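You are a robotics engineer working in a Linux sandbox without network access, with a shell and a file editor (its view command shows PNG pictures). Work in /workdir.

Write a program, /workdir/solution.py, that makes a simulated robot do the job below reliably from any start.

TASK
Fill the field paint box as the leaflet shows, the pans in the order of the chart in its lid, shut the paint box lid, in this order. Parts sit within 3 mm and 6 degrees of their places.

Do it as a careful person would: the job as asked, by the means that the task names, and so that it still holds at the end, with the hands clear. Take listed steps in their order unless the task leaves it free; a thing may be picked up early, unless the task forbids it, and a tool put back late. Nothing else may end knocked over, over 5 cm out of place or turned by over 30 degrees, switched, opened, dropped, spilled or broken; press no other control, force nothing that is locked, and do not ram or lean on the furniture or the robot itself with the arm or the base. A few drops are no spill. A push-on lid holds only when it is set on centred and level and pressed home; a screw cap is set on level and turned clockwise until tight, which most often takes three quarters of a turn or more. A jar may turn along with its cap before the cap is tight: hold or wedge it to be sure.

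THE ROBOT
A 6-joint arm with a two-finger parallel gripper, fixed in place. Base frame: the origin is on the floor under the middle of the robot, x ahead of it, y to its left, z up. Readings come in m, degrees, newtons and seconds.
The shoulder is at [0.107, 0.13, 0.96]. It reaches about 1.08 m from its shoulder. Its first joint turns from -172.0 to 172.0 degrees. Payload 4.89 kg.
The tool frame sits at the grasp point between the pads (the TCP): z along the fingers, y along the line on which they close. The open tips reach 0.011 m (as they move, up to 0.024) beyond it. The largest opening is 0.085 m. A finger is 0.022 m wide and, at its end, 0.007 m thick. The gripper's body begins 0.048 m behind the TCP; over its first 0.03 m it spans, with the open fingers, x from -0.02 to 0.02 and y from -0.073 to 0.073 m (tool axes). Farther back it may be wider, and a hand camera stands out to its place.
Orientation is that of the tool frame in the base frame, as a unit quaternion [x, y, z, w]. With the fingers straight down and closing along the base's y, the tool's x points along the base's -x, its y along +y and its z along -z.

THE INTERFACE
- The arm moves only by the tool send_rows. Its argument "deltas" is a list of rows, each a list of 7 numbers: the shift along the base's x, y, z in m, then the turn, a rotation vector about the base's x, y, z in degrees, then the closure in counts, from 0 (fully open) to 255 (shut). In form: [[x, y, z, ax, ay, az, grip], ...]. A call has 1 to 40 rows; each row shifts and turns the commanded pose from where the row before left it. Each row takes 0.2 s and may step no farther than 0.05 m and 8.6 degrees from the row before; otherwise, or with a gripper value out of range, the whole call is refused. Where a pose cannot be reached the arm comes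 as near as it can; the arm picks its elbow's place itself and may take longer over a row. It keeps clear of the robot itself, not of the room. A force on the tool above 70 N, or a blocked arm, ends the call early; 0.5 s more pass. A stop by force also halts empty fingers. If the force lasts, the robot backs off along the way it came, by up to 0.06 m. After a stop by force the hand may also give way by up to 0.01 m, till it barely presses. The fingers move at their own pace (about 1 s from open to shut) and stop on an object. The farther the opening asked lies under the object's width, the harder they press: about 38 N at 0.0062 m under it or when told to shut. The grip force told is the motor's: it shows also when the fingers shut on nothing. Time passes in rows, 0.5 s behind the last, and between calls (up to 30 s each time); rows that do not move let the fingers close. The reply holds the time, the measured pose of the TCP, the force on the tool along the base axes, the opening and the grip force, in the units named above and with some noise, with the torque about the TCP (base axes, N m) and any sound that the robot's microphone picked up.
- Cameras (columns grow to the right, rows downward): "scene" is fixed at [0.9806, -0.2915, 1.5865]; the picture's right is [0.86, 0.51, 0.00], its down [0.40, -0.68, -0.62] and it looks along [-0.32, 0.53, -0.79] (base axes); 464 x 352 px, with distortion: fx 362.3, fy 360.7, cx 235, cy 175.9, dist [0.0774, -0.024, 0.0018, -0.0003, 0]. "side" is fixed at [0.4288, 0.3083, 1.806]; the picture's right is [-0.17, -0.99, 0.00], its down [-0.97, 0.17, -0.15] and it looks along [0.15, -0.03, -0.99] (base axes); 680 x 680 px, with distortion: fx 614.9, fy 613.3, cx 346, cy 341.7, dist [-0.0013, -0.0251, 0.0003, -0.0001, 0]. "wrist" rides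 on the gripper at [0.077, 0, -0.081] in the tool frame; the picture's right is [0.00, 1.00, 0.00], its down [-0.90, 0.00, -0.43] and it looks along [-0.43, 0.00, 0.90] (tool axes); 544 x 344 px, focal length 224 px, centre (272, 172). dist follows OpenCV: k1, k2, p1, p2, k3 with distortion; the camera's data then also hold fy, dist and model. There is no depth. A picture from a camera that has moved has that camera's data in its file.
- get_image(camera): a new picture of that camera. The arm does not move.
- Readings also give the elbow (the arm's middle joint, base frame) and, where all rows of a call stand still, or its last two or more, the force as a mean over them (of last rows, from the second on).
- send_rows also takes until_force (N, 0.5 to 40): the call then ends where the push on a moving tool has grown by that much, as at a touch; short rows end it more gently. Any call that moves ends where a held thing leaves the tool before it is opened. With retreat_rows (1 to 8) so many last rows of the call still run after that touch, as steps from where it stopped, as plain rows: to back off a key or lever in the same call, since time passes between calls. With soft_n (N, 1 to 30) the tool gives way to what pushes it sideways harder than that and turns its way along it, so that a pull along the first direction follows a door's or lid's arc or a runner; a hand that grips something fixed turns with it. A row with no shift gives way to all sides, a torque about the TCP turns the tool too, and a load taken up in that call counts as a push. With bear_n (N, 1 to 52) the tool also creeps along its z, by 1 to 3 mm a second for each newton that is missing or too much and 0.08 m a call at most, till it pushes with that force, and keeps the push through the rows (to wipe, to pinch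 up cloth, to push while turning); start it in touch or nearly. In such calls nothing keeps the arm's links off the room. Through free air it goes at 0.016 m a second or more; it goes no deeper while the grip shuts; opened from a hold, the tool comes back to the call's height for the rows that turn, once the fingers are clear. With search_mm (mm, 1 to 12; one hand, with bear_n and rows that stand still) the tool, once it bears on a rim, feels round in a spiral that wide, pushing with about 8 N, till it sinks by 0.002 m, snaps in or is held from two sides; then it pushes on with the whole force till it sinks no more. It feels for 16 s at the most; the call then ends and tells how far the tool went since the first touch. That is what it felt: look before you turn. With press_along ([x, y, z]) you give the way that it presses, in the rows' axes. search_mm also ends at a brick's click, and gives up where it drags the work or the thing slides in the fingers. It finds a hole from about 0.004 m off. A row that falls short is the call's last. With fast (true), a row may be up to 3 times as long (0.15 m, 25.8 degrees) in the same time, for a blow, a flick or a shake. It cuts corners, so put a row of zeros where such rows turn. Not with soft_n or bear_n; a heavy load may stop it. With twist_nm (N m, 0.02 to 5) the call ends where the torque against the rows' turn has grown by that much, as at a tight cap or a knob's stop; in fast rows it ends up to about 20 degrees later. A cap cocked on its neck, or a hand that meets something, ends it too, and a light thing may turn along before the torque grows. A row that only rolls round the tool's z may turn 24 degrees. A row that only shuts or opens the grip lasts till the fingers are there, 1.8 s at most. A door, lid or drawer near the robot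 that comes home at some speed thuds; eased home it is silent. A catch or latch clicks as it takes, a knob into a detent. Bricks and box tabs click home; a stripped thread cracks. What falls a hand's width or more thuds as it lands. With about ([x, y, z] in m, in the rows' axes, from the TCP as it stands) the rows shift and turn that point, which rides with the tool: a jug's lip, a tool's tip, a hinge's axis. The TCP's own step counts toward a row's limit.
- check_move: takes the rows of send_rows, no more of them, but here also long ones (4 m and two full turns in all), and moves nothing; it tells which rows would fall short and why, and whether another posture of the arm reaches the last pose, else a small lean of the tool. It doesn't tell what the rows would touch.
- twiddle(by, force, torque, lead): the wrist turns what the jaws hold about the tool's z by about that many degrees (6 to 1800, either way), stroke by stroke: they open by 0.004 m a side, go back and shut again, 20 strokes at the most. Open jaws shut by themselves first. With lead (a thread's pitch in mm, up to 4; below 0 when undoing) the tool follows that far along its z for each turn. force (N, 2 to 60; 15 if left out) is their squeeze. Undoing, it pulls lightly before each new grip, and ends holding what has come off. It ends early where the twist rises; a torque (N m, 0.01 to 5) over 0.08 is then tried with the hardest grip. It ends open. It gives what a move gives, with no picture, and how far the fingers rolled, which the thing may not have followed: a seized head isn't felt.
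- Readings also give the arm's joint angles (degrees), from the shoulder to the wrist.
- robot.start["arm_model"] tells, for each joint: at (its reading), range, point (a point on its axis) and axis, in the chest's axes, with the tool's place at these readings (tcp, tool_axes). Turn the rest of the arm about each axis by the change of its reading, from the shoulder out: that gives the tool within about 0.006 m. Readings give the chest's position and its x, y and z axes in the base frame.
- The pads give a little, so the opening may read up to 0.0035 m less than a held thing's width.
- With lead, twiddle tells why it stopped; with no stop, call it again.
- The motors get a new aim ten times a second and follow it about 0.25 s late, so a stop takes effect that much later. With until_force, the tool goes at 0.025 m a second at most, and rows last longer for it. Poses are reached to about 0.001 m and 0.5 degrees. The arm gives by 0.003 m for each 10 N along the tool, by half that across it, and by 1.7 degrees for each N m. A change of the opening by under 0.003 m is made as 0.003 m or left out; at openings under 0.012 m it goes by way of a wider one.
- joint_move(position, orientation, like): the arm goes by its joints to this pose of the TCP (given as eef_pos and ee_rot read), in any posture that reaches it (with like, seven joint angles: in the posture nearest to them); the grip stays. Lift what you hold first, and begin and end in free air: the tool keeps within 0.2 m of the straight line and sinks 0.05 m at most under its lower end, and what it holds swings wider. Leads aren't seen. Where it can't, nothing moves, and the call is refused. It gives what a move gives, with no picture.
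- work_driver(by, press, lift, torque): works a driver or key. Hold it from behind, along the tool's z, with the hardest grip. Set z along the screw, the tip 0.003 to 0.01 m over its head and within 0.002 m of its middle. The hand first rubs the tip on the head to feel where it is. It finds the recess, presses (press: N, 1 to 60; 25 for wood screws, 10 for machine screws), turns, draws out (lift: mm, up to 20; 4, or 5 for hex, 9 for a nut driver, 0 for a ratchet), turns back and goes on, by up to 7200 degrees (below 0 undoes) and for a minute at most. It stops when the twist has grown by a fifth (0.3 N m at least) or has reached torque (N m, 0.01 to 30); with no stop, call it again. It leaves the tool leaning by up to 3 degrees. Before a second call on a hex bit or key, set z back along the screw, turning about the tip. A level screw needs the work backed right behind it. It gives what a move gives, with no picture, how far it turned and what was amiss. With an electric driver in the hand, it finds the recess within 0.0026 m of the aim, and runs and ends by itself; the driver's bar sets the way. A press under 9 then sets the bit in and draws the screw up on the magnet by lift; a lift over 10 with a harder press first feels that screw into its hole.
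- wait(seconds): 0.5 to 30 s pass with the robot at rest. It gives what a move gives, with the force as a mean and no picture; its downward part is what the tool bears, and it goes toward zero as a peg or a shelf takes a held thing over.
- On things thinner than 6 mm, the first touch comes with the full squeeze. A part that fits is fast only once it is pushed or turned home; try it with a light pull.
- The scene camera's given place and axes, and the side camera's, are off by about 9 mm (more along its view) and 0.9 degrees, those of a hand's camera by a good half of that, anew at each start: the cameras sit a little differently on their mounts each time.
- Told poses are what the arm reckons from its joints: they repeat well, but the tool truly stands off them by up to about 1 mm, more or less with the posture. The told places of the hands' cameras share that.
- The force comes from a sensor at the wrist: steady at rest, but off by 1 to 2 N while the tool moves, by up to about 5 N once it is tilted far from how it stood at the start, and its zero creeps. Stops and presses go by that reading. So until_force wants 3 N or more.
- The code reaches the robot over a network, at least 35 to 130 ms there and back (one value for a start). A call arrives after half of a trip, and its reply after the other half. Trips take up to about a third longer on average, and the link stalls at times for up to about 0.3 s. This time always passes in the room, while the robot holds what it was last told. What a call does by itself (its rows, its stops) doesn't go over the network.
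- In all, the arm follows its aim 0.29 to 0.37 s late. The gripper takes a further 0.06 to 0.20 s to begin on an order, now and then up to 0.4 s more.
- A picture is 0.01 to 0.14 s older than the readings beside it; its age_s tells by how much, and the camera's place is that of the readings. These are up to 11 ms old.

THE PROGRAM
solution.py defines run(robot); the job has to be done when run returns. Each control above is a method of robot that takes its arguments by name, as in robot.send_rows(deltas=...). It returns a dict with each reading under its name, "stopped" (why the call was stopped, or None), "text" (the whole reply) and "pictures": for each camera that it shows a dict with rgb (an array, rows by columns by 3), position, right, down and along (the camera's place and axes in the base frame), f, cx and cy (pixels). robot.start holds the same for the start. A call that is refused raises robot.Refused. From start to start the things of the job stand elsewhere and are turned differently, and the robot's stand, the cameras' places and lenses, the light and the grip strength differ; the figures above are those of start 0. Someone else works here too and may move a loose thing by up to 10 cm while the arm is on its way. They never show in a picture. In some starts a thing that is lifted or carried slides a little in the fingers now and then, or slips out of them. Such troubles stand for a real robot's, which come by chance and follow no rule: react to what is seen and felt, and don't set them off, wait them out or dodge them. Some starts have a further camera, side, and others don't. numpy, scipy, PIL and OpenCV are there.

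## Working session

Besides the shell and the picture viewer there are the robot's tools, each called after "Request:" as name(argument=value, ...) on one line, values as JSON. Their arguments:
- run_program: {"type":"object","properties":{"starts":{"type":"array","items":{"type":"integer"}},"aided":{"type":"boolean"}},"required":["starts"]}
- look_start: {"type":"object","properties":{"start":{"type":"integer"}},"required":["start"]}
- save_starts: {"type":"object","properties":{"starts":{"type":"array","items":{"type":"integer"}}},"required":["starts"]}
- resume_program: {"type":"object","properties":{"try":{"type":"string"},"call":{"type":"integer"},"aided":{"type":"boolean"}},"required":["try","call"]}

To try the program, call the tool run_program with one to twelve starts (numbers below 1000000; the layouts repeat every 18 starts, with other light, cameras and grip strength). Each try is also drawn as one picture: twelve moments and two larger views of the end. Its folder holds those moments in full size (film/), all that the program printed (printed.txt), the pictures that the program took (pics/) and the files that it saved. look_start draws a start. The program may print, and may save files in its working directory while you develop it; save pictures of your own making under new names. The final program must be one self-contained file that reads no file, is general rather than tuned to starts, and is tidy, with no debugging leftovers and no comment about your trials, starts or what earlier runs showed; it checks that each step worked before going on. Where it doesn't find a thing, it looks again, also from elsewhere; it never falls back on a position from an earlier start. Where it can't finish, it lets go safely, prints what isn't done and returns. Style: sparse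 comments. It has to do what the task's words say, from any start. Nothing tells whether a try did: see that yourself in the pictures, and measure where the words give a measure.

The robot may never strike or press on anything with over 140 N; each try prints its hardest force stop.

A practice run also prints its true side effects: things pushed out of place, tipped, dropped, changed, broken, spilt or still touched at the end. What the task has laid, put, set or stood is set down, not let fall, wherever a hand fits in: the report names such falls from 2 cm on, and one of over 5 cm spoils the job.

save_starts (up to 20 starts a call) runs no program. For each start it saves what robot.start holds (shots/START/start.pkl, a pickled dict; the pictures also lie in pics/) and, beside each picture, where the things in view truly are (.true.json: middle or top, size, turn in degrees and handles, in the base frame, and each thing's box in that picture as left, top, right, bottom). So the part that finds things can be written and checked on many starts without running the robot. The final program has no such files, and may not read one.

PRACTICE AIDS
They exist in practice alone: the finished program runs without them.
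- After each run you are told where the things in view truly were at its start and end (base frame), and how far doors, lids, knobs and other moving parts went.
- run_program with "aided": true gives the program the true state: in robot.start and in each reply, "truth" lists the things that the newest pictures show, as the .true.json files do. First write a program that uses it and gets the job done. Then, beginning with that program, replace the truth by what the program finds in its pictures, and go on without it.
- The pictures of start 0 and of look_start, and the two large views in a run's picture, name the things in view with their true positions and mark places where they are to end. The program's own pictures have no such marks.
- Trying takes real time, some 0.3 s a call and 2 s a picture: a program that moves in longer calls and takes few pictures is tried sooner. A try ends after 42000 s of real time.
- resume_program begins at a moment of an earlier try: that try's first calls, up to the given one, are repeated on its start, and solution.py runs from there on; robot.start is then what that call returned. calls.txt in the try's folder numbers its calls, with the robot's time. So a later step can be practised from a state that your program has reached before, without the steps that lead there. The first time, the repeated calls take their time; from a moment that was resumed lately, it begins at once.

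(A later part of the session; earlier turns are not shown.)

View /workdir/v/scenes.png

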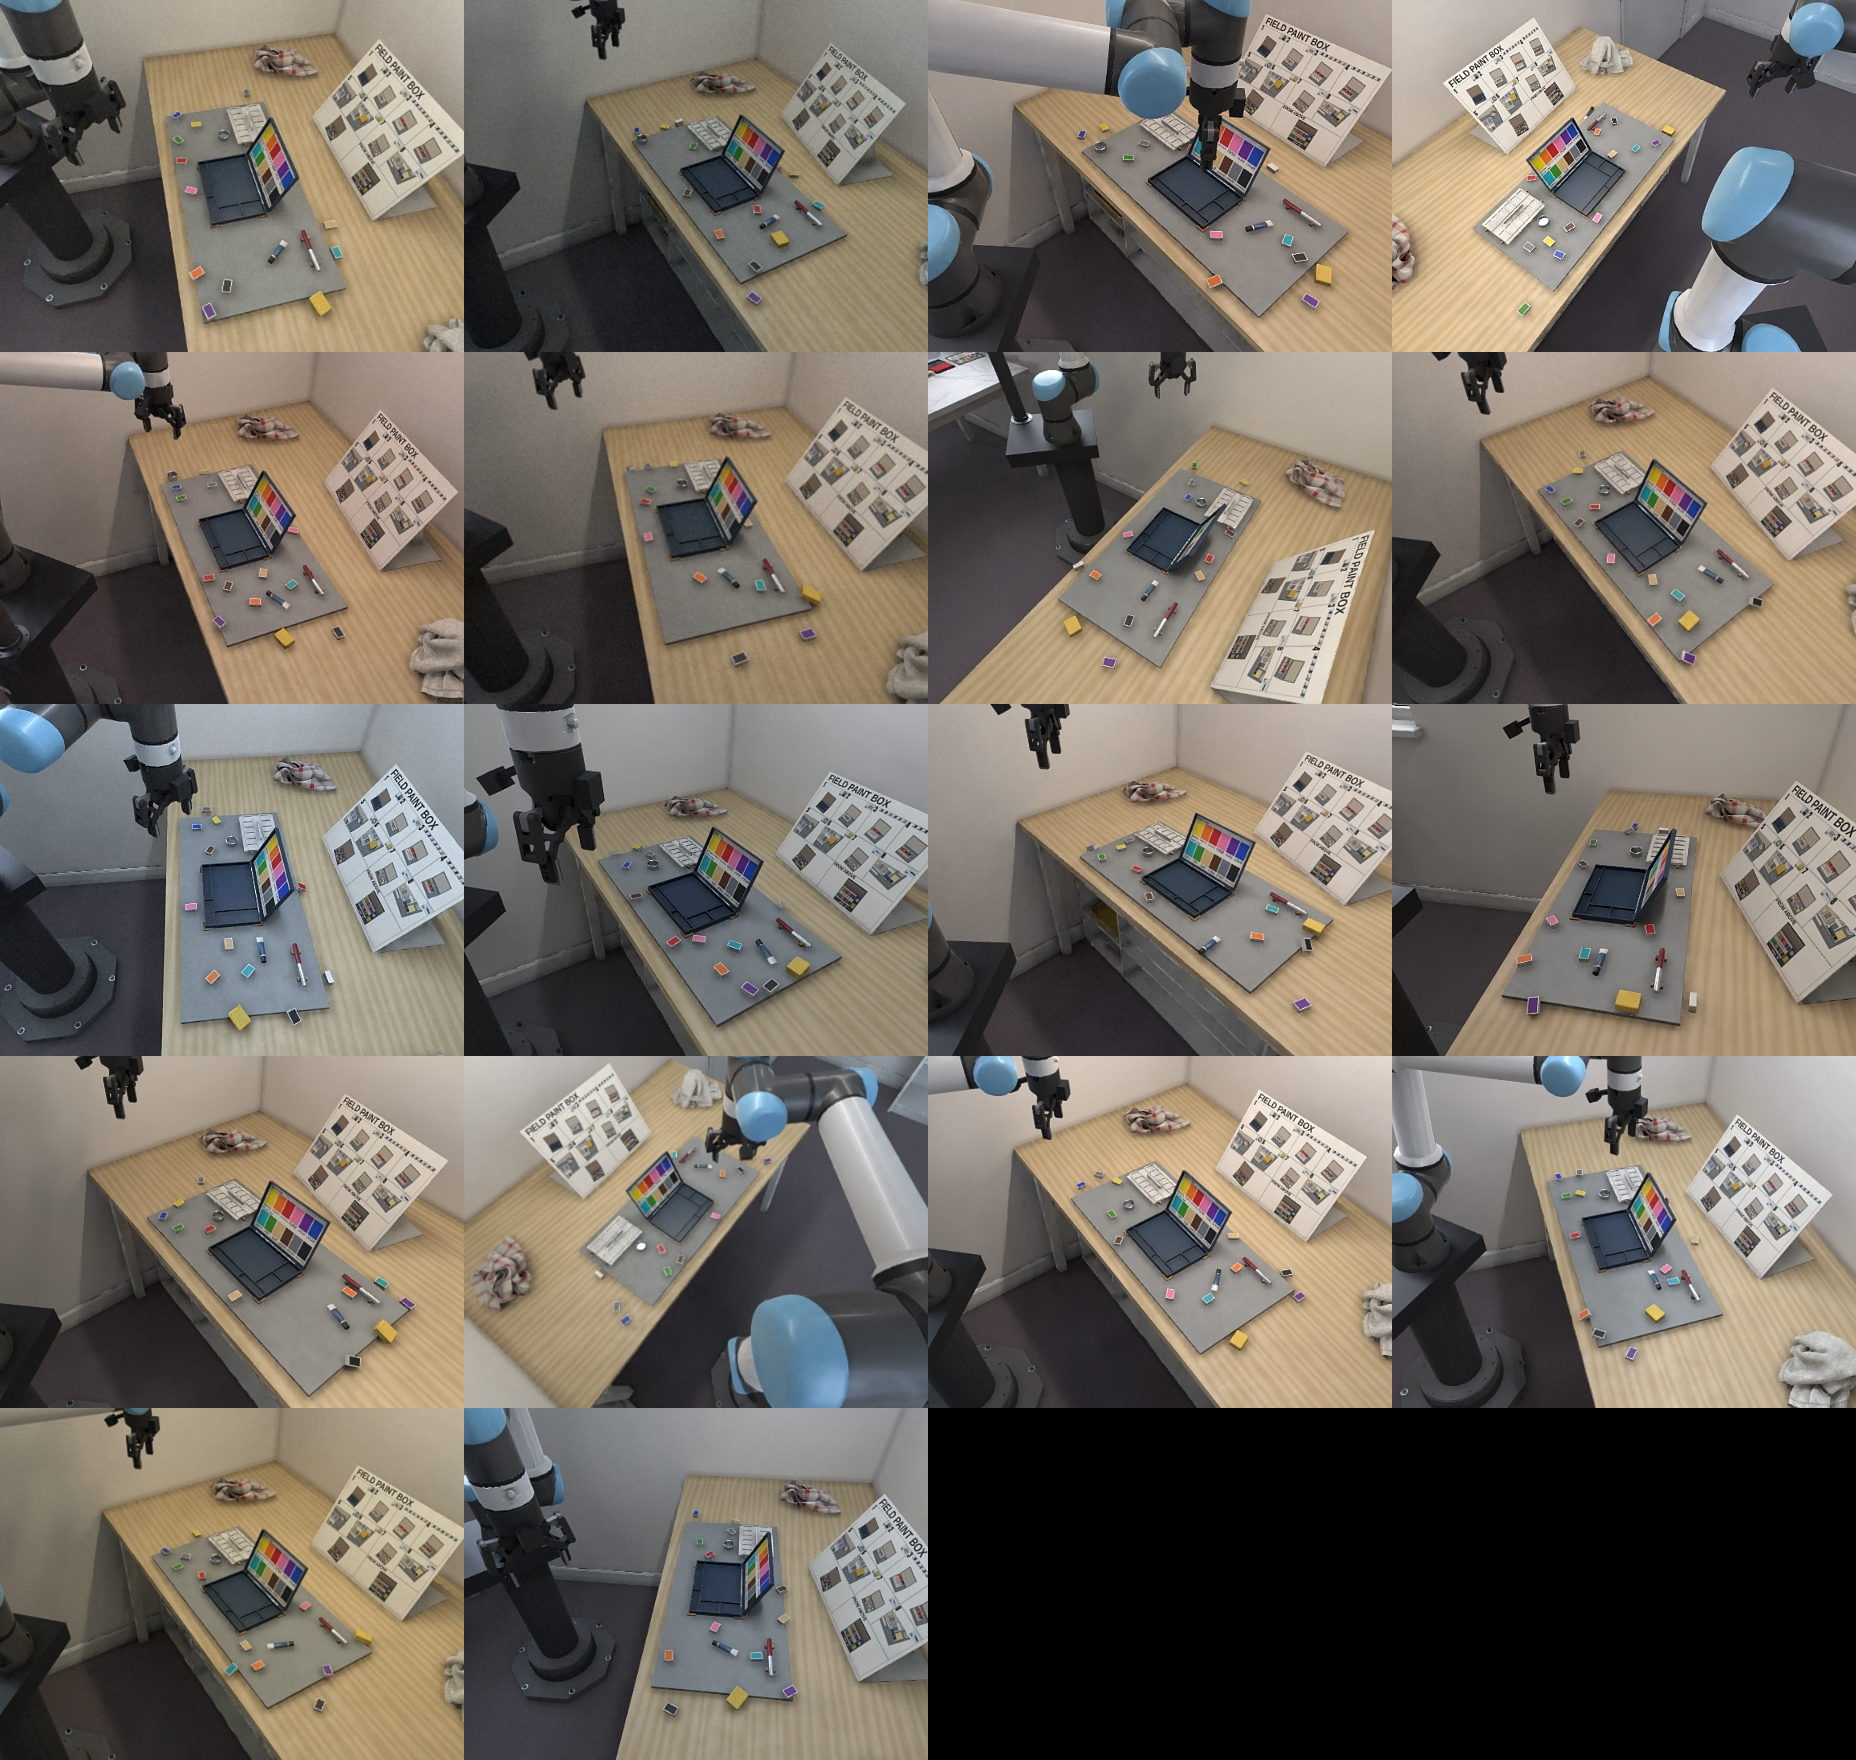

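View /workdir/v/sides1.png

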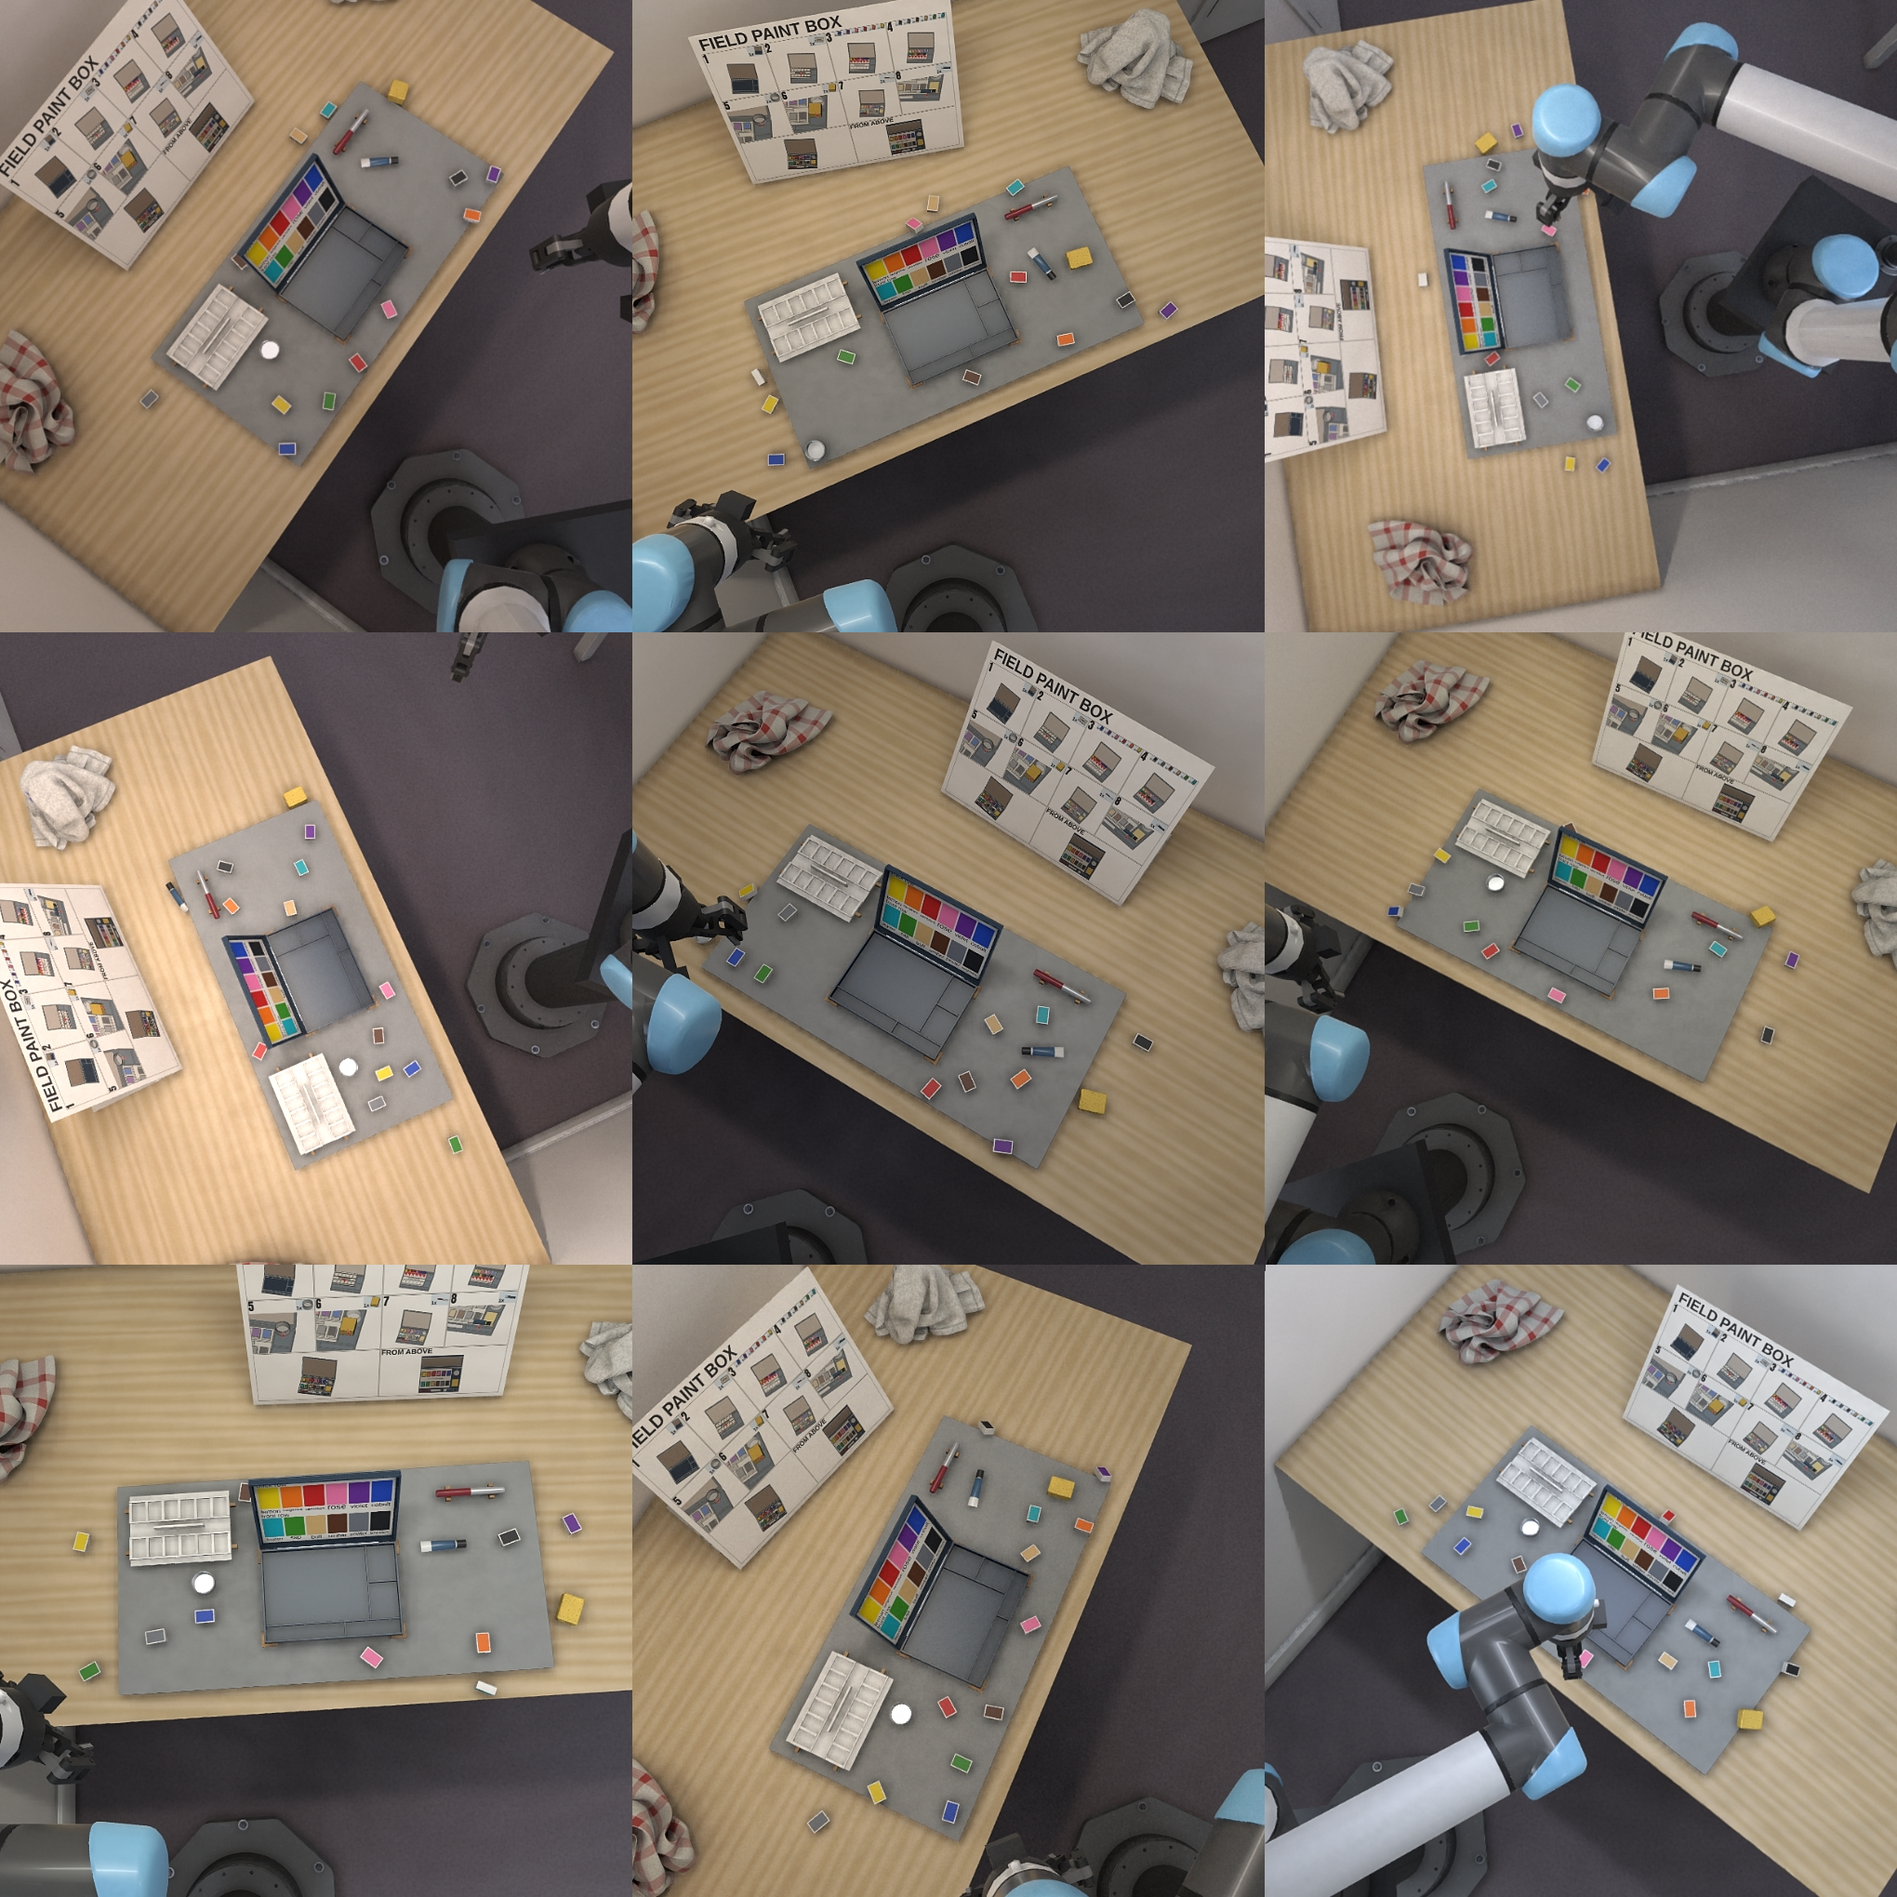

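View /workdir/v/sides2.png

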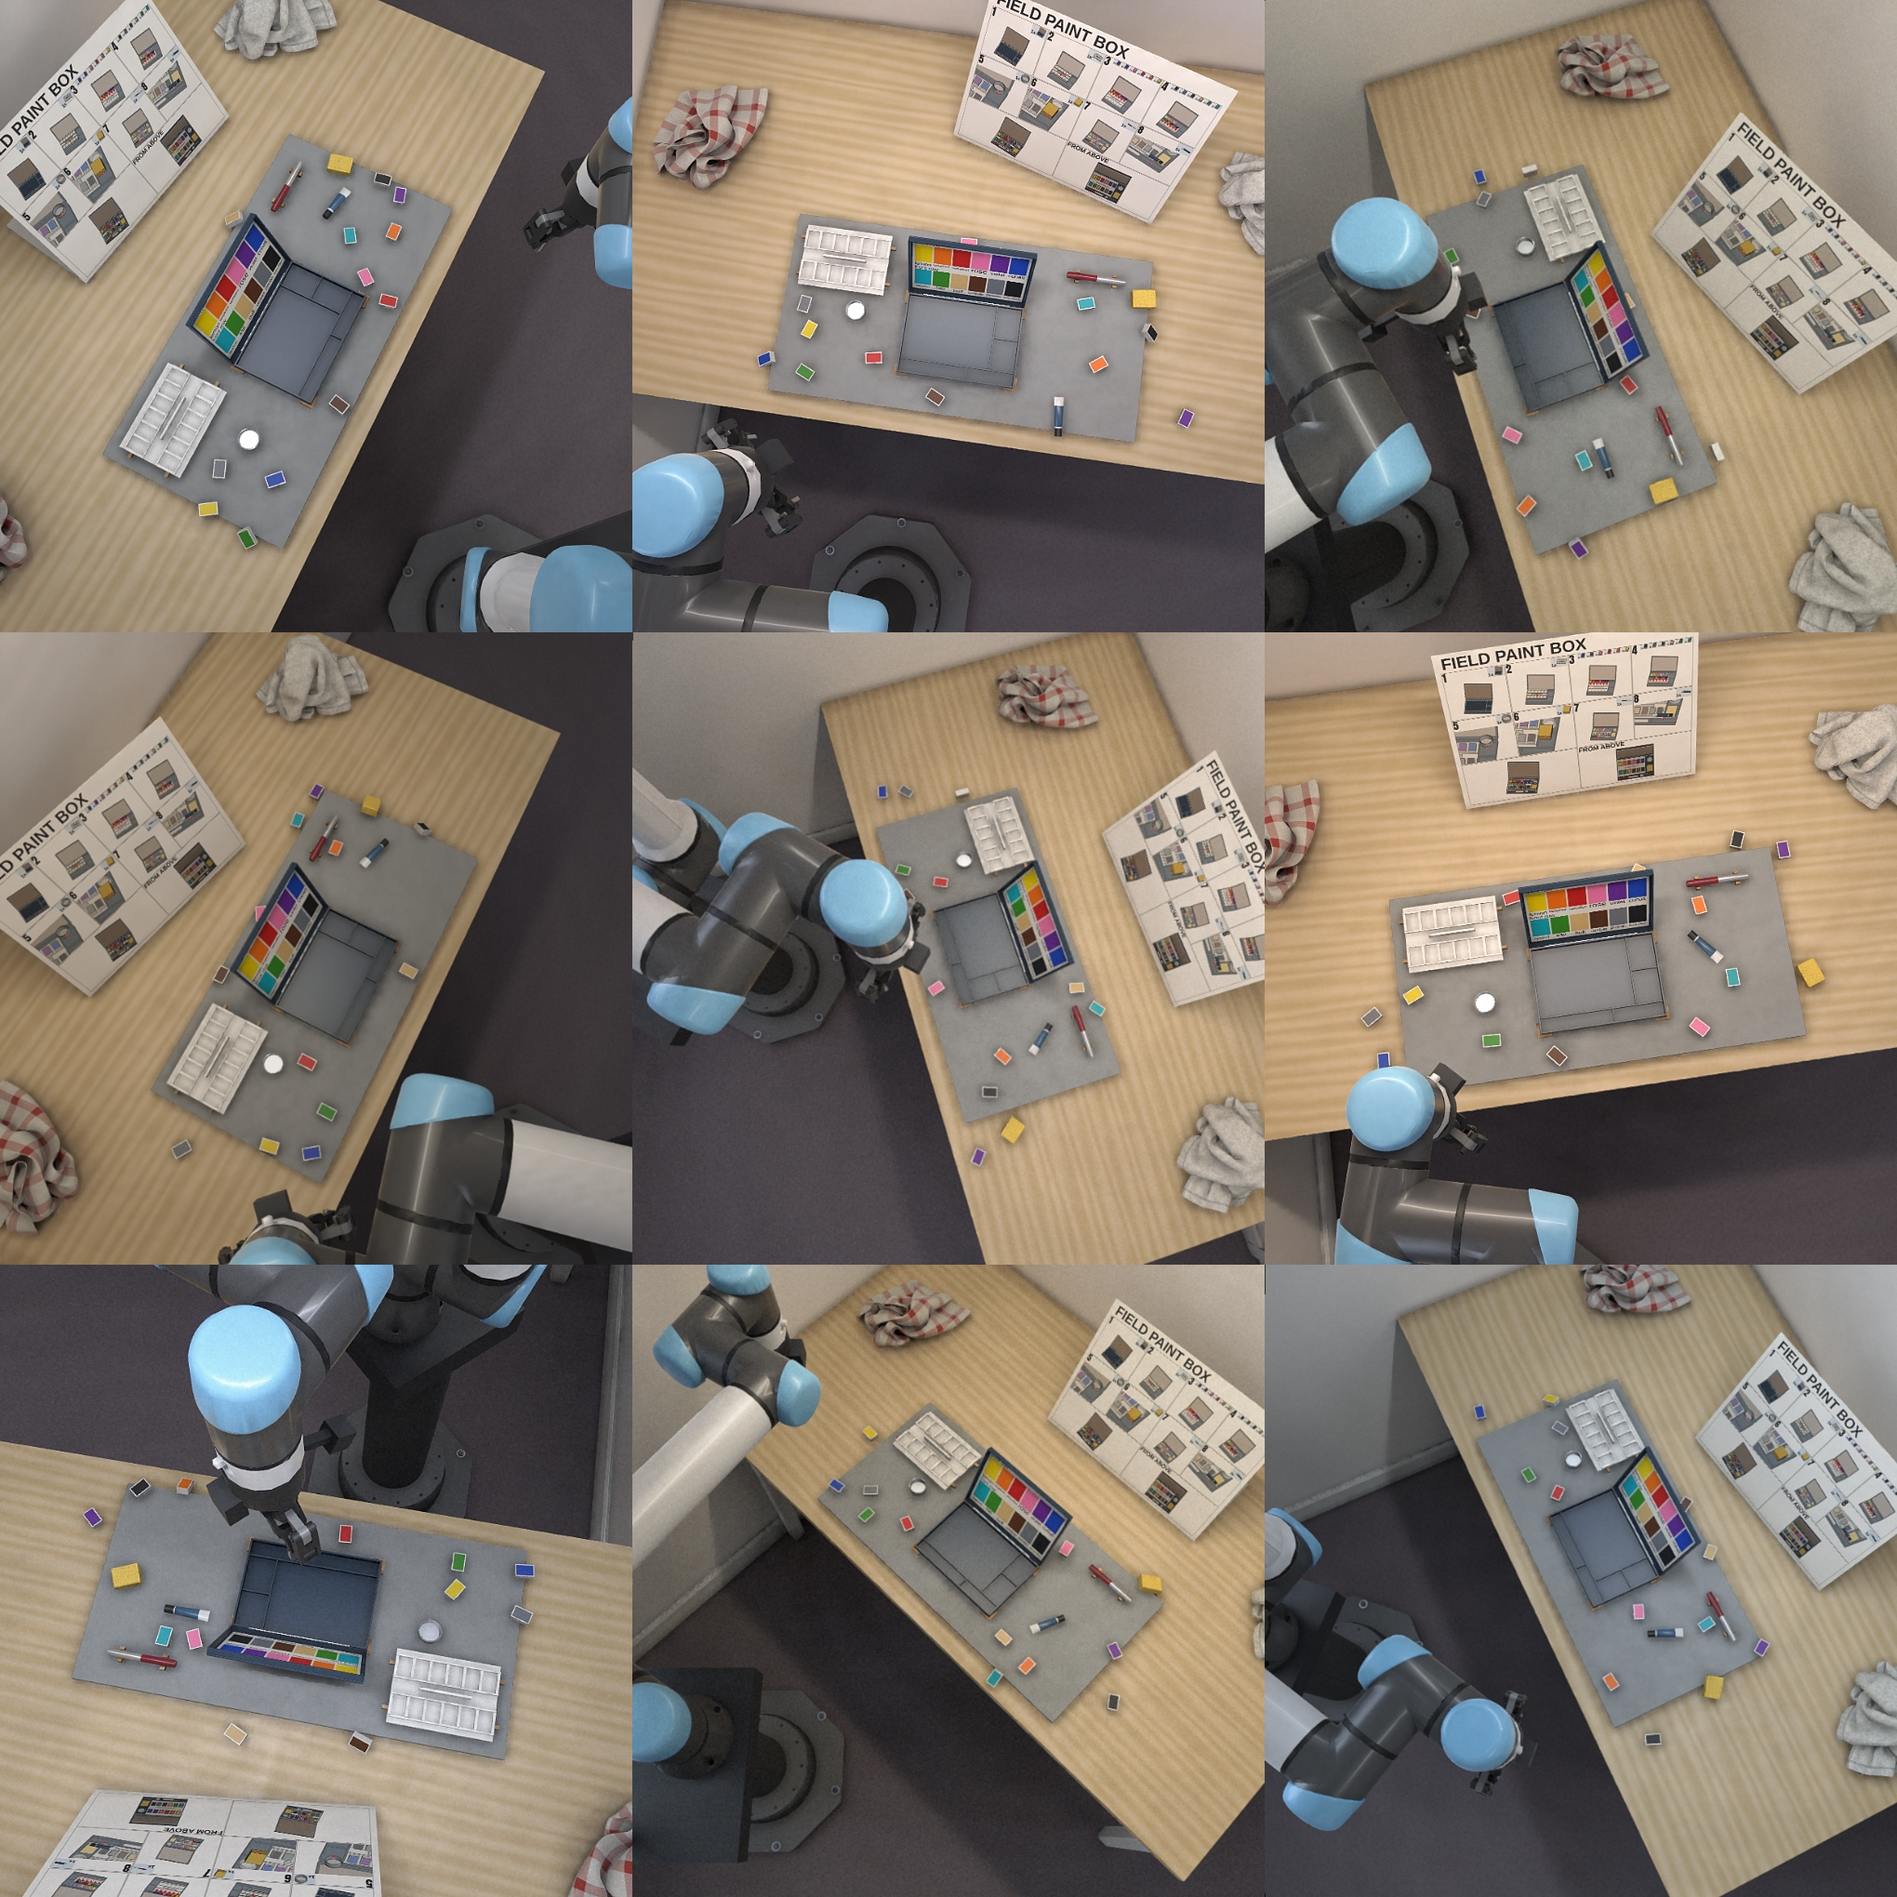

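```bash
cd /workdir; cat > tr.py <<'E'
import json,glob,numpy as np
def truth(i):
    out=[]
    for f in sorted(glob.glob(f'shots/{i}/pics/*.true.json')):
        for t in json.load(open(f))['things']:
            if not any(t['name']==o['name'] and t['centre']==o['centre'] for o in out): out.append(t)
    return out
E
python3 -c "
from tr import *
names=set()
for i in range(18):
    T=truth(i)
    h=[t for t in T if t['name']=='pan holder'][0]
    a=np.radians(h['yaw']);R=np.array([[np.cos(a),np.sin(a)],[-np.sin(a),np.cos(a)]])
    print(i,'holder',h['centre'],h['yaw'],len([t for t in T if t['name']=='paint pan']), 'robot at',(R@(-np.array(h['centre'][:2]))).round(2))
    for t in T:
        names.add(t['name'])
        if t['name']!='pan holder' and (t['name']!='paint pan' or t['tilt']>1): print('    ',t['name'],(R@(np.array(t['centre'][:2])-h['centre'][:2])).round(3),round(t['centre'][2]-h['centre'][2],3),t['yaw']-h['yaw'],t['tilt'],t['size'],[k for k in t if k not in('name','centre','size','yaw','tilt','foot_top_z','box')] or '')
print(names)
"
```

```text
0 holder [0.578, 0.479, 0.768] -45.0 12 robot at [-0.07 -0.75]
     travel brush [0.47 0.03] -0.006 0.0 0 [0.11, 0.011, 0.011] 
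     gouache tube [ 0.453 -0.05 ] -0.011 -51.0 3 [0.071, 0.017, 0.014] 
     small sponge [0.595 0.004] -0.013 107.0 14 [0.034, 0.044, 0.017] 
1 holder [0.648, 0.549, 0.768] -45.0 12 robot at [-0.07 -0.85]
     paint pan [0.25  0.087] -0.014 18.0 34 [0.02, 0.03, 0.012] 
     paint pan [-0.128 -0.066] -0.018 189.0 90 [0.02, 0.03, 0.012] 
     travel brush [0.47 0.03] -0.006 0.0 0 [0.11, 0.011, 0.011] 
     gouache tube [ 0.443 -0.08 ] -0.011 -76.0 3 [0.071, 0.017, 0.014] 
     small sponge [ 0.511 -0.098] -0.009 83.0 0 [0.034, 0.044, 0.017] 
2 holder [0.436, 0.62, 0.768] -45.0 11 robot at [ 0.13 -0.75]
     paint pan [ 0.46  -0.272] -0.016 157.0 23 [0.02, 0.03, 0.012] 
     paint pan [0.313 0.118] -0.022 -93.0 180 [0.02, 0.03, 0.012] 
     travel brush [0.47 0.03] -0.006 0.0 0 [0.11, 0.011, 0.011] 
     gouache tube [ 0.426 -0.08 ] -0.011 -111.0 3 [0.071, 0.017, 0.014] 
     small sponge [ 0.605 -0.073] -0.02 30.0 0 [0.034, 0.044, 0.017] 
     water cup [-0.069 -0.215] -0.008 -64.0 0 [0.037, 0.036, 0.018] 
3 holder [0.578, 0.549, 0.768] -45.0 12 robot at [-0.02 -0.8 ]
     travel brush [0.47 0.03] -0.006 0.0 0 [0.11, 0.011, 0.011] 
     gouache tube [0.492 0.092] -0.021 11.0 46 [0.071, 0.017, 0.014] 
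     small sponge [ 0.597 -0.219] -0.02 2.0 0 [0.034, 0.044, 0.017] 
4 holder [0.726, -0.401, 0.768] -135.0 12 robot at [ 0.23 -0.8 ]
     paint pan [-0.117 -0.099] -0.016 140.0 25 [0.02, 0.03, 0.012] 
     travel brush [0.47 0.03] -0.006 0.0 0 [0.11, 0.011, 0.011] 
     gouache tube [ 0.494 -0.088] -0.011 209.0 3 [0.071, 0.017, 0.014] 
     small sponge [ 0.604 -0.119] -0.02 287.0 0 [0.034, 0.044, 0.017] 
5 holder [0.472, 0.655, 0.768] -45.0 12 robot at [ 0.13 -0.8 ]
     paint pan [-0.119 -0.236] -0.016 109.0 28 [0.02, 0.03, 0.012] 
     travel brush [0.47 0.03] -0.006 0.0 0 [0.11, 0.011, 0.011] 
     gouache tube [ 0.443 -0.075] -0.011 19.0 3 [0.071, 0.017, 0.014] 
     small sponge [0.543 0.091] -0.011 147.0 18 [0.034, 0.044, 0.017] 
6 holder [0.578, 0.549, 0.768] -45.0 12 robot at [-0.02 -0.8 ]
     paint pan [ 0.463 -0.284] -0.018 -115.0 90 [0.02, 0.03, 0.012] 
     travel brush [0.47 0.03] -0.006 0.0 0 [0.11, 0.011, 0.011] 
     gouache tube [ 0.419 -0.055] -0.011 0.0 3 [0.071, 0.017, 0.014] 
     small sponge [ 0.61 -0.17] -0.02 156.0 0 [0.034, 0.044, 0.017] 
7 holder [0.613, 0.514, 0.768] -45.0 12 robot at [-0.07 -0.8 ]
     paint pan [ 0.581 -0.239] -0.014 -58.0 33 [0.02, 0.03, 0.012] 
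     paint pan [ 0.581 -0.005] -0.013 128.0 36 [0.02, 0.03, 0.012] 
     travel brush [0.47 0.03] -0.006 0.0 0 [0.11, 0.011, 0.011] 
     gouache tube [ 0.457 -0.04 ] -0.011 11.0 3 [0.071, 0.017, 0.014] 
     small sponge [ 0.52 -0.18] -0.009 186.0 0 [0.034, 0.044, 0.017] 
8 holder [0.507, 0.691, 0.768] -45.0 12 robot at [ 0.13 -0.85]
     paint pan [0.231 0.089] -0.015 180.0 32 [0.02, 0.03, 0.012] 
     paint pan [0.506 0.095] -0.018 96.0 90 [0.02, 0.03, 0.012] 
     paint pan [ 0.586 -0.008] -0.015 110.0 25 [0.02, 0.03, 0.012] 
     travel brush [0.47 0.03] -0.006 0.0 0 [0.11, 0.011, 0.011] 
     gouache tube [ 0.419 -0.054] -0.011 0.0 3 [0.071, 0.017, 0.014] 
     small sponge [ 0.58 -0.13] -0.01 121.0 23 [0.034, 0.044, 0.017] 
9 holder [0.542, 0.514, 0.768] -45.0 12 robot at [-0.02 -0.75]
     paint pan [-0.113 -0.201] -0.015 139.0 31 [0.02, 0.03, 0.012] 
     paint pan [0.37  0.087] -0.014 36.0 33 [0.02, 0.03, 0.012] 
     travel brush [0.47 0.03] -0.006 0.0 0 [0.11, 0.011, 0.011] 
     gouache tube [ 0.483 -0.064] -0.011 171.0 3 [0.071, 0.017, 0.014] 
     small sponge [ 0.556 -0.037] -0.009 14.0 0 [0.034, 0.044, 0.017] 
10 holder [0.472, 0.655, 0.768] -45.0 11 robot at [ 0.13 -0.8 ]
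     paint pan [-0.115 -0.206] -0.015 -67.0 27 [0.02, 0.03, 0.012] 
     paint pan [ 0.58  -0.057] -0.013 -114.0 38 [0.02, 0.03, 0.012] 
     travel brush [0.47 0.03] -0.006 0.0 0 [0.11, 0.011, 0.011] 
     gouache tube [ 0.43  -0.233] -0.011 -85.0 3 [0.071, 0.017, 0.014] 
     small sponge [0.56  0.004] -0.009 98.0 0 [0.034, 0.044, 0.017] 
     water cup [ 0.035 -0.093] -0.008 0.0 0 [0.037, 0.036, 0.018] 
11 holder [0.747, 0.48, 0.768] -90.0 12 robot at [ 0.48 -0.75]
     paint pan [-0.127 -0.029] -0.018 -16.0 90 [0.02, 0.03, 0.012] 
     paint pan [ 0.588 -0.188] -0.016 -78.0 24 [0.02, 0.03, 0.012] 
     paint pan [0.526 0.1  ] -0.018 266.0 90 [0.02, 0.03, 0.012] 
     travel brush [0.47 0.03] -0.006 0.0 0 [0.11, 0.011, 0.011] 
     gouache tube [ 0.465 -0.094] -0.011 0.0 3 [0.071, 0.017, 0.014] 
     small sponge [ 0.553 -0.017] -0.009 178.0 0 [0.034, 0.044, 0.017] 
12 holder [0.507, 0.62, 0.768] -45.0 12 robot at [ 0.08 -0.8 ]
     paint pan [ 0.581 -0.134] -0.013 -48.0 37 [0.02, 0.03, 0.012] 
     travel brush [0.47 0.03] -0.006 0.0 0 [0.11, 0.011, 0.011] 
     gouache tube [ 0.489 -0.073] -0.011 -16.0 3 [0.071, 0.017, 0.014] 
     small sponge [ 0.579 -0.021] -0.009 -80.0 26 [0.034, 0.044, 0.017] 
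13 holder [0.542, 0.514, 0.768] -45.0 12 robot at [-0.02 -0.75]
     paint pan [-0.126 -0.047] -0.018 -23.0 90 [0.02, 0.03, 0.012] 
     travel brush [0.47 0.03] -0.006 0.0 0 [0.11, 0.011, 0.011] 
     gouache tube [ 0.459 -0.057] -0.011 129.0 3 [0.071, 0.017, 0.014] 
     small sponge [ 0.615 -0.171] -0.02 36.0 0 [0.034, 0.044, 0.017] 
14 holder [0.578, 0.549, 0.768] -45.0 12 robot at [-0.02 -0.8 ]
     travel brush [0.47 0.03] -0.006 0.0 0 [0.11, 0.011, 0.011] 
     gouache tube [ 0.429 -0.083] -0.011 130.0 3 [0.071, 0.017, 0.014] 
     small sponge [ 0.602 -0.155] -0.02 198.0 0 [0.034, 0.044, 0.017] 
15 holder [0.401, 0.585, 0.768] -45.0 12 robot at [ 0.13 -0.7 ]
     paint pan [ 0.476 -0.269] -0.015 180.0 32 [0.02, 0.03, 0.012] 
     paint pan [0.113 0.093] -0.017 72.0 44 [0.02, 0.03, 0.012] 
     travel brush [0.47 0.03] -0.006 0.0 0 [0.11, 0.011, 0.011] 
     gouache tube [ 0.419 -0.056] -0.011 0.0 3 [0.071, 0.017, 0.014] 
     small sponge [ 0.529 -0.095] -0.009 114.0 0 [0.034, 0.044, 0.017] 
16 holder [0.507, 0.62, 0.768] -45.0 12 robot at [ 0.08 -0.8 ]
     paint pan [ 0.436 -0.274] -0.016 7.0 25 [0.02, 0.03, 0.012] 
     travel brush [0.47 0.03] -0.006 0.0 0 [0.11, 0.011, 0.011] 
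     gouache tube [ 0.436 -0.122] -0.011 65.0 3 [0.071, 0.017, 0.014] 
     small sponge [0.528 0.088] -0.011 -50.0 20 [0.034, 0.044, 0.017] 
17 holder [0.542, 0.655, 0.768] -45.0 12 robot at [ 0.08 -0.85]
     paint pan [-0.116 -0.075] -0.015 120.0 25 [0.02, 0.03, 0.012] 
     travel brush [0.47 0.03] -0.006 0.0 0 [0.11, 0.011, 0.011] 
     gouache tube [ 0.451 -0.086] -0.011 -112.0 3 [0.071, 0.017, 0.014] 
     small sponge [ 0.587 -0.051] -0.012 -124.0 17 [0.034, 0.044, 0.017] 
{'small sponge', 'pan holder', 'water cup', 'travel brush', 'gouache tube', 'paint pan'}
```

```bash
cd /workdir; cat > geo.py <<'E'
import numpy as np, cv2, pickle
def ray(p,uv):
    uv=np.asarray(uv,float).reshape(-1,1,2)
    K=np.array([[p['f'],0,p['cx']],[0,p.get('fy',p['f']),p['cy']],[0,0,1]])
    n=cv2.undistortPoints(uv,K,np.array(p.get('dist',[0]*5),float)).reshape(-1,2)
    d=n[:,:1]*np.array(p['right'])+n[:,1:]*np.array(p['down'])+np.array(p['along'])
    return d/np.linalg.norm(d,axis=1,keepdims=True)
def tri(obs):
    A=np.zeros((3,3));b=np.zeros(3)
    for p,uv in obs:
        d=ray(p,uv)[0];M=np.eye(3)-np.outer(d,d);A+=M;b+=M@np.array(p['position'])
    return np.linalg.solve(A,b)
E
python3 -c "
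from geo import *
s=pickle.load(open('shots/0/start.pkl','rb'))['pictures']
a=np.radians(-45);R=np.array([[np.cos(a),np.sin(a),0],[-np.sin(a),np.cos(a),0],[0,0,1]])
for n,u,v in [('bl',(313,121),(137,290)),('br',(374,221),(273,110)),('lidTL',(270,117),(255,278)),('lidTR',(300,181),(340,166))]:
    P=tri([(s['scene'],u),(s['side'],v)]);print(n,P,R@(P-[0.578,0.479,0]))
"

```

```text
bl [0.74528701 0.63140388 0.72662933] [0.01052396 0.2260556  0.72662933]
br [1.04147228 0.33762707 0.74029073] [0.42769015 0.22775863 0.74029073]
lidTL [0.68356912 0.40190181 0.89756117] [0.12916529 0.02013199 0.89756117]
lidTR [0.84473425 0.24468342 0.88916847] [0.35429644 0.02292275 0.88916847]
```

```bash
cd /workdir; cat > lib0.py <<'E'
import numpy as np, cv2, pickle, time
from scipy.spatial.transform import Rotation as Rot
DOWN=np.array([[-1.,0,0],[0,1,0],[0,0,-1]])
def rz(a): return Rot.from_euler('z',a,degrees=True).as_matrix()
def rx(a): return Rot.from_euler('x',a,degrees=True).as_matrix()
def ry(a): return Rot.from_euler('y',a,degrees=True).as_matrix()
class Arm:
    def __init__(s,robot):
        s.r=robot; s.last=robot.start; s.grip=0; s.n=0
        s.p=np.array(robot.start['eef_pos']); s.R=Rot.from_quat(robot.start['ee_rot']).as_matrix()
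    def read(s,o):
        s.last=o; s.p=np.array(o['eef_pos']); s.R=Rot.from_quat(o['ee_rot']).as_matrix(); return o
    def go(s,p,R=None,step=0.04,turn=8,grip=None,still=0,**kw):
        if grip is not None: s.grip=grip
        R=s.R if R is None else R
        d=np.array(p)-s.p; w=Rot.from_matrix(R@s.R.T).as_rotvec(degrees=True)
        n=int(max(1,np.ceil(np.linalg.norm(d)/step),np.ceil(np.linalg.norm(w)/turn)))
        rows=[[*(d/n),*(w/n),s.grip]]*n+[[0,0,0,0,0,0,s.grip]]*still
        rows=[[float(v) for v in r[:6]]+[int(r[6])] for r in rows]
        for i in range(0,len(rows),40):
            o=s.read(s.r.send_rows(deltas=rows[i:i+40],**kw))
            if o['stopped']: break
        e=s.p-p
        print('go',np.round(p,4),'err mm',np.round(e*1000,1),'rot',np.round(Rot.from_matrix(s.R@R.T).as_rotvec(degrees=True),2),'t',o['time'],o['stopped'],list(o.get('pictures',{})),o['joint angles'],o['finger_gap'],o['contact_force'])
        return o
    def shot(s,name,cam='wrist'):
        o=s.r.get_image(camera=cam); p=o['pictures'][cam]
        pickle.dump({k:v for k,v in o.items()},open(f'{name}.pkl','wb'))
        return p
E
cat lib0.py > solution.py; cat >> solution.py <<'E'
def run(robot):
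    a=Arm(robot)
    h=[t for t in robot.start['truth'] if t['name']=='pan holder'][0]
    T=rz(h['yaw']); O=np.array([*h['centre'][:2],0])
    def view(name,cam,yaw,pitch):
        R=T@rz(90+yaw)@ry(-pitch)@DOWN
        p=O+T@np.array(cam)-R@np.array([0.077,0,-0.081])
        o=a.go(p,R,still=2); a.shot(name); return o
    o=view('over',(0.24,-0.22,1.2),0,0)
    print(o['text'])
    view('leaf',(0.22,0.05,1.08),0,25)
    for i,x in enumerate([0.07,0.17,0.27,0.37]):
        view(f'leafT{i}',(x,0.19,1.06),0,25)
    for i,x in enumerate([0.37,0.27,0.17,0.07]):
        view(f'leafM{i}',(x,0.14,1.02),0,10)
    view('up',(0.07,0.05,1.1),0,10)
    view('up2',(0.0,-0.1,1.1),0,0)
    view('holder',(0.0,-0.09,0.92),0,0)
    view('holder2',(0.0,-0.02,0.92),0,-20)
    view('up3',(0.1,-0.2,1.0),0,0)
    view('box',(0.24,-0.22,0.95),0,0)
    view('box2',(0.24,-0.16,0.95),0,-20)
    view('up4',(0.4,-0.2,1.0),0,0)
    view('brush',(0.47,-0.07,0.90),0,0)
    view('up5',(0.4,-0.2,1.1),0,0)
E
```

```text
(no output)
```

Request:
run_program(starts=[0], aided=true)

```text
start 0: the program ran to its end; ended at 37 s after 40 calls; force stops 0; side effects: none; picture: runs/002_start0/film.png
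truly, at the start (base frame, m): pan holder middle [0.578, 0.479, 0.768], turned -45.0 degrees; paint pan middle [0.435, 0.383, 0.757], turned 130.0 degrees; paint pan middle [0.726, -0.029, 0.757], turned -24.0 degrees; paint pan middle [0.486, 0.233, 0.757], turned -62.0 degrees; paint pan middle [0.574, 0.16, 0.757], turned -75.0 degrees; paint pan middle [0.799, -0.086, 0.757], turned 61.0 degrees; paint pan middle [0.356, 0.385, 0.757], turned -9.0 degrees; paint pan middle [0.989, 0.202, 0.746], turned -135.0 degrees; paint pan middle [0.427, 0.297, 0.757], turned 72.0 degrees; paint pan middle [0.945, 0.269, 0.746], turned -46.0 degrees; paint pan middle [0.712, 0.416, 0.757], turned -56.0 degrees; paint pan middle [0.485, 0.619, 0.746], turned 37.0 degrees; paint pan middle [0.803, -0.018, 0.757], turned -157.0 degrees; travel brush middle [0.931, 0.168, 0.762], turned -45.0 degrees; gouache tube middle [0.863, 0.123, 0.757], turned -96.0 degrees; small sponge middle [1.002, 0.061, 0.755], turned 62.0 degrees
truly, at the end (base frame, m): pan holder middle [0.578, 0.479, 0.768], turned -45.0 degrees; paint pan middle [0.435, 0.383, 0.757], turned 130.0 degrees; paint pan middle [0.726, -0.029, 0.757], turned -24.0 degrees; paint pan middle [0.486, 0.233, 0.757], turned -62.0 degrees; paint pan middle [0.574, 0.16, 0.757], turned -75.0 degrees; paint pan middle [0.799, -0.086, 0.757], turned 61.0 degrees; paint pan middle [0.356, 0.385, 0.757], turned -9.0 degrees; paint pan middle [0.989, 0.202, 0.746], turned -135.0 degrees; paint pan middle [0.427, 0.297, 0.757], turned 72.0 degrees; paint pan middle [0.945, 0.269, 0.746], turned -46.0 degrees; paint pan middle [0.712, 0.416, 0.757], turned -56.0 degrees; paint pan middle [0.485, 0.619, 0.746], turned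 37.0 degrees; paint pan middle [0.803, -0.018, 0.757], turned -157.0 degrees; travel brush middle [0.931, 0.168, 0.762], turned -45.0 degrees; gouache tube middle [0.863, 0.123, 0.757], turned -96.0 degrees; small sponge middle [1.002, 0.061, 0.755], turned 62.0 degrees
768 0.496  1.0191] err mm [-127.3   96.2    1.3] rot [ 0.4  -0.59 -0.05] t 9.4 None [] [27.2, 72.2, 0.0, 2.0, 98.9, 82.6, -16.1] 0.0851 [-0.4, -1.1, -0.8]
go [1.0475 0.4253 1.0191] err mm [-189.9  156.9    0.6] rot [ 0.49 -0.8  -0.07] t 10.4 None [] [26.4, 72.7, 0.0, 1.1, 98.6, 82.3, -16.8] 0.0851 [-0.3, -1.0, 0.0]
go [1.0022 0.3799 0.9536] err mm [-138.8  192.8   62.7] rot [ 10.77 -10.91  -0.18] t 11.5 None [] [25.7, 72.8, 0.0, 1.3, 98.2, 82.0, -17.5] 0.0851 [0.0, -0.9, -0.3]
go [0.9315 0.4506 0.9536] err mm [-61.4 105.3  53.9] rot [ 9.73 -9.95 -0.06] t 12.5 None [] [24.7, 72.9, 0.0, 1.5, 97.0, 82.2, -18.7] 0.0851 [0.2, -1.2, -0.4]
go [0.8608 0.5214 0.9536] err mm [ 6.  28.2 44.4] rot [ 8.11 -8.48  0.01] t 13.5 None [] [24.6, 72.4, 0.0, 2.8, 95.8, 82.8, -19.0] 0.0851 [0.1, -1.1, 0.0]
go [0.7901 0.5921 0.9536] err mm [-0.3 -0.7 -0.2] rot [-0.18 -0.26 -0.04] t 15.4 None [] [30.2, 74.2, 0.0, 1.1, 85.2, 87.7, -14.6] 0.0851 [0.3, -0.5, 0.0]
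go [0.7264 0.5284 1.0336] err mm [0.2 0.8 0.5] rot [0.15 0.12 0.11] t 17.4 None [] [28.5, 46.4, 0.0, 43.1, 99.0, 87.0, -16.2] 0.0851 [0.1, -0.1, -0.1]
go [0.5617 0.4627 1.019 ] err mm [ 0.3  0.2 -0. ] rot [-0.04  0.11 -0.08] t 19.6 None [] [31.3, 26.0, 0.0, 75.8, 101.7, 89.9, -13.6] 0.0851 [-0.1, -0.1, 0.1]
go [0.5688 0.4698 0.839 ] err mm [ 0.3 -0.4 -0. ] rot [0.   0.   0.03] t 21.8 None [] [31.5, 36.8, 0.0, 87.2, 124.0, 90.0, -13.5] 0.0851 [0.2, 0.1, 0.0]
go [0.5954 0.4964 0.8175] err mm [-0.   0.1 -0.2] rot [-0.16 -0.12 -0.07] t 23.8 None [] [33.6, 53.1, 0.0, 57.3, 90.9, 94.1, -10.6] 0.0851 [-0.1, 1.3, 0.5]
go [0.5617 0.3213 0.919 ] err mm [0.3 0.1 1.1] rot [-0.06 -0.15  0.03] t 26.2 None [] [19.7, 19.6, 0.0, 100.9, 120.5, 90.1, -25.4] 0.0851 [0.1, 0.6, 0.0]
go [0.6466 0.2082 0.869 ] err mm [-0.5 -0.1 -0.2] rot [0.11 0.04 0.03] t 28.1 None [] [7.1, 26.5, 0.0, 99.3, 125.8, 89.9, -38.0] 0.0851 [0.0, 0.4, 0.3]
go [0.6661 0.2277 0.8475] err mm [-0.2  0.2 -0.4] rot [ 0.17  0.26 -0.15] t 29.9 None [] [12.6, 39.5, 0.0, 78.6, 100.8, 100.3, -30.8] 0.0851 [0.1, 1.0, 0.1]
go [0.7739 0.1092 0.919 ] err mm [ 0.1 -0.2  0.2] rot [-0.26  0.02 -0.08] t 32.1 None [] [-1.9, 35.3, 0.0, 76.5, 111.9, 90.3, -46.8] 0.0851 [-0.3, 0.0, 0.1]
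go [0.9153 0.1516 0.819 ] err mm [0.4 0.2 0.1] rot [-0.11 -0.04 -0.08] t 34.3 None [] [1.2, 62.7, 0.0, 41.1, 103.9, 90.1, -43.7] 0.0851 [-0.3, -0.5, 0.1]
go [0.7739 0.1092 1.019 ] err mm [-0.2 -0.5 -0. ] rot [ 0.41 -0.08  0.54] t 36.9 None [] [-2.2, 31.4, 0.0, 67.7, 99.2, 89.6, -47.6] 0.0851 [0.2, -0.5, -0.3]
```

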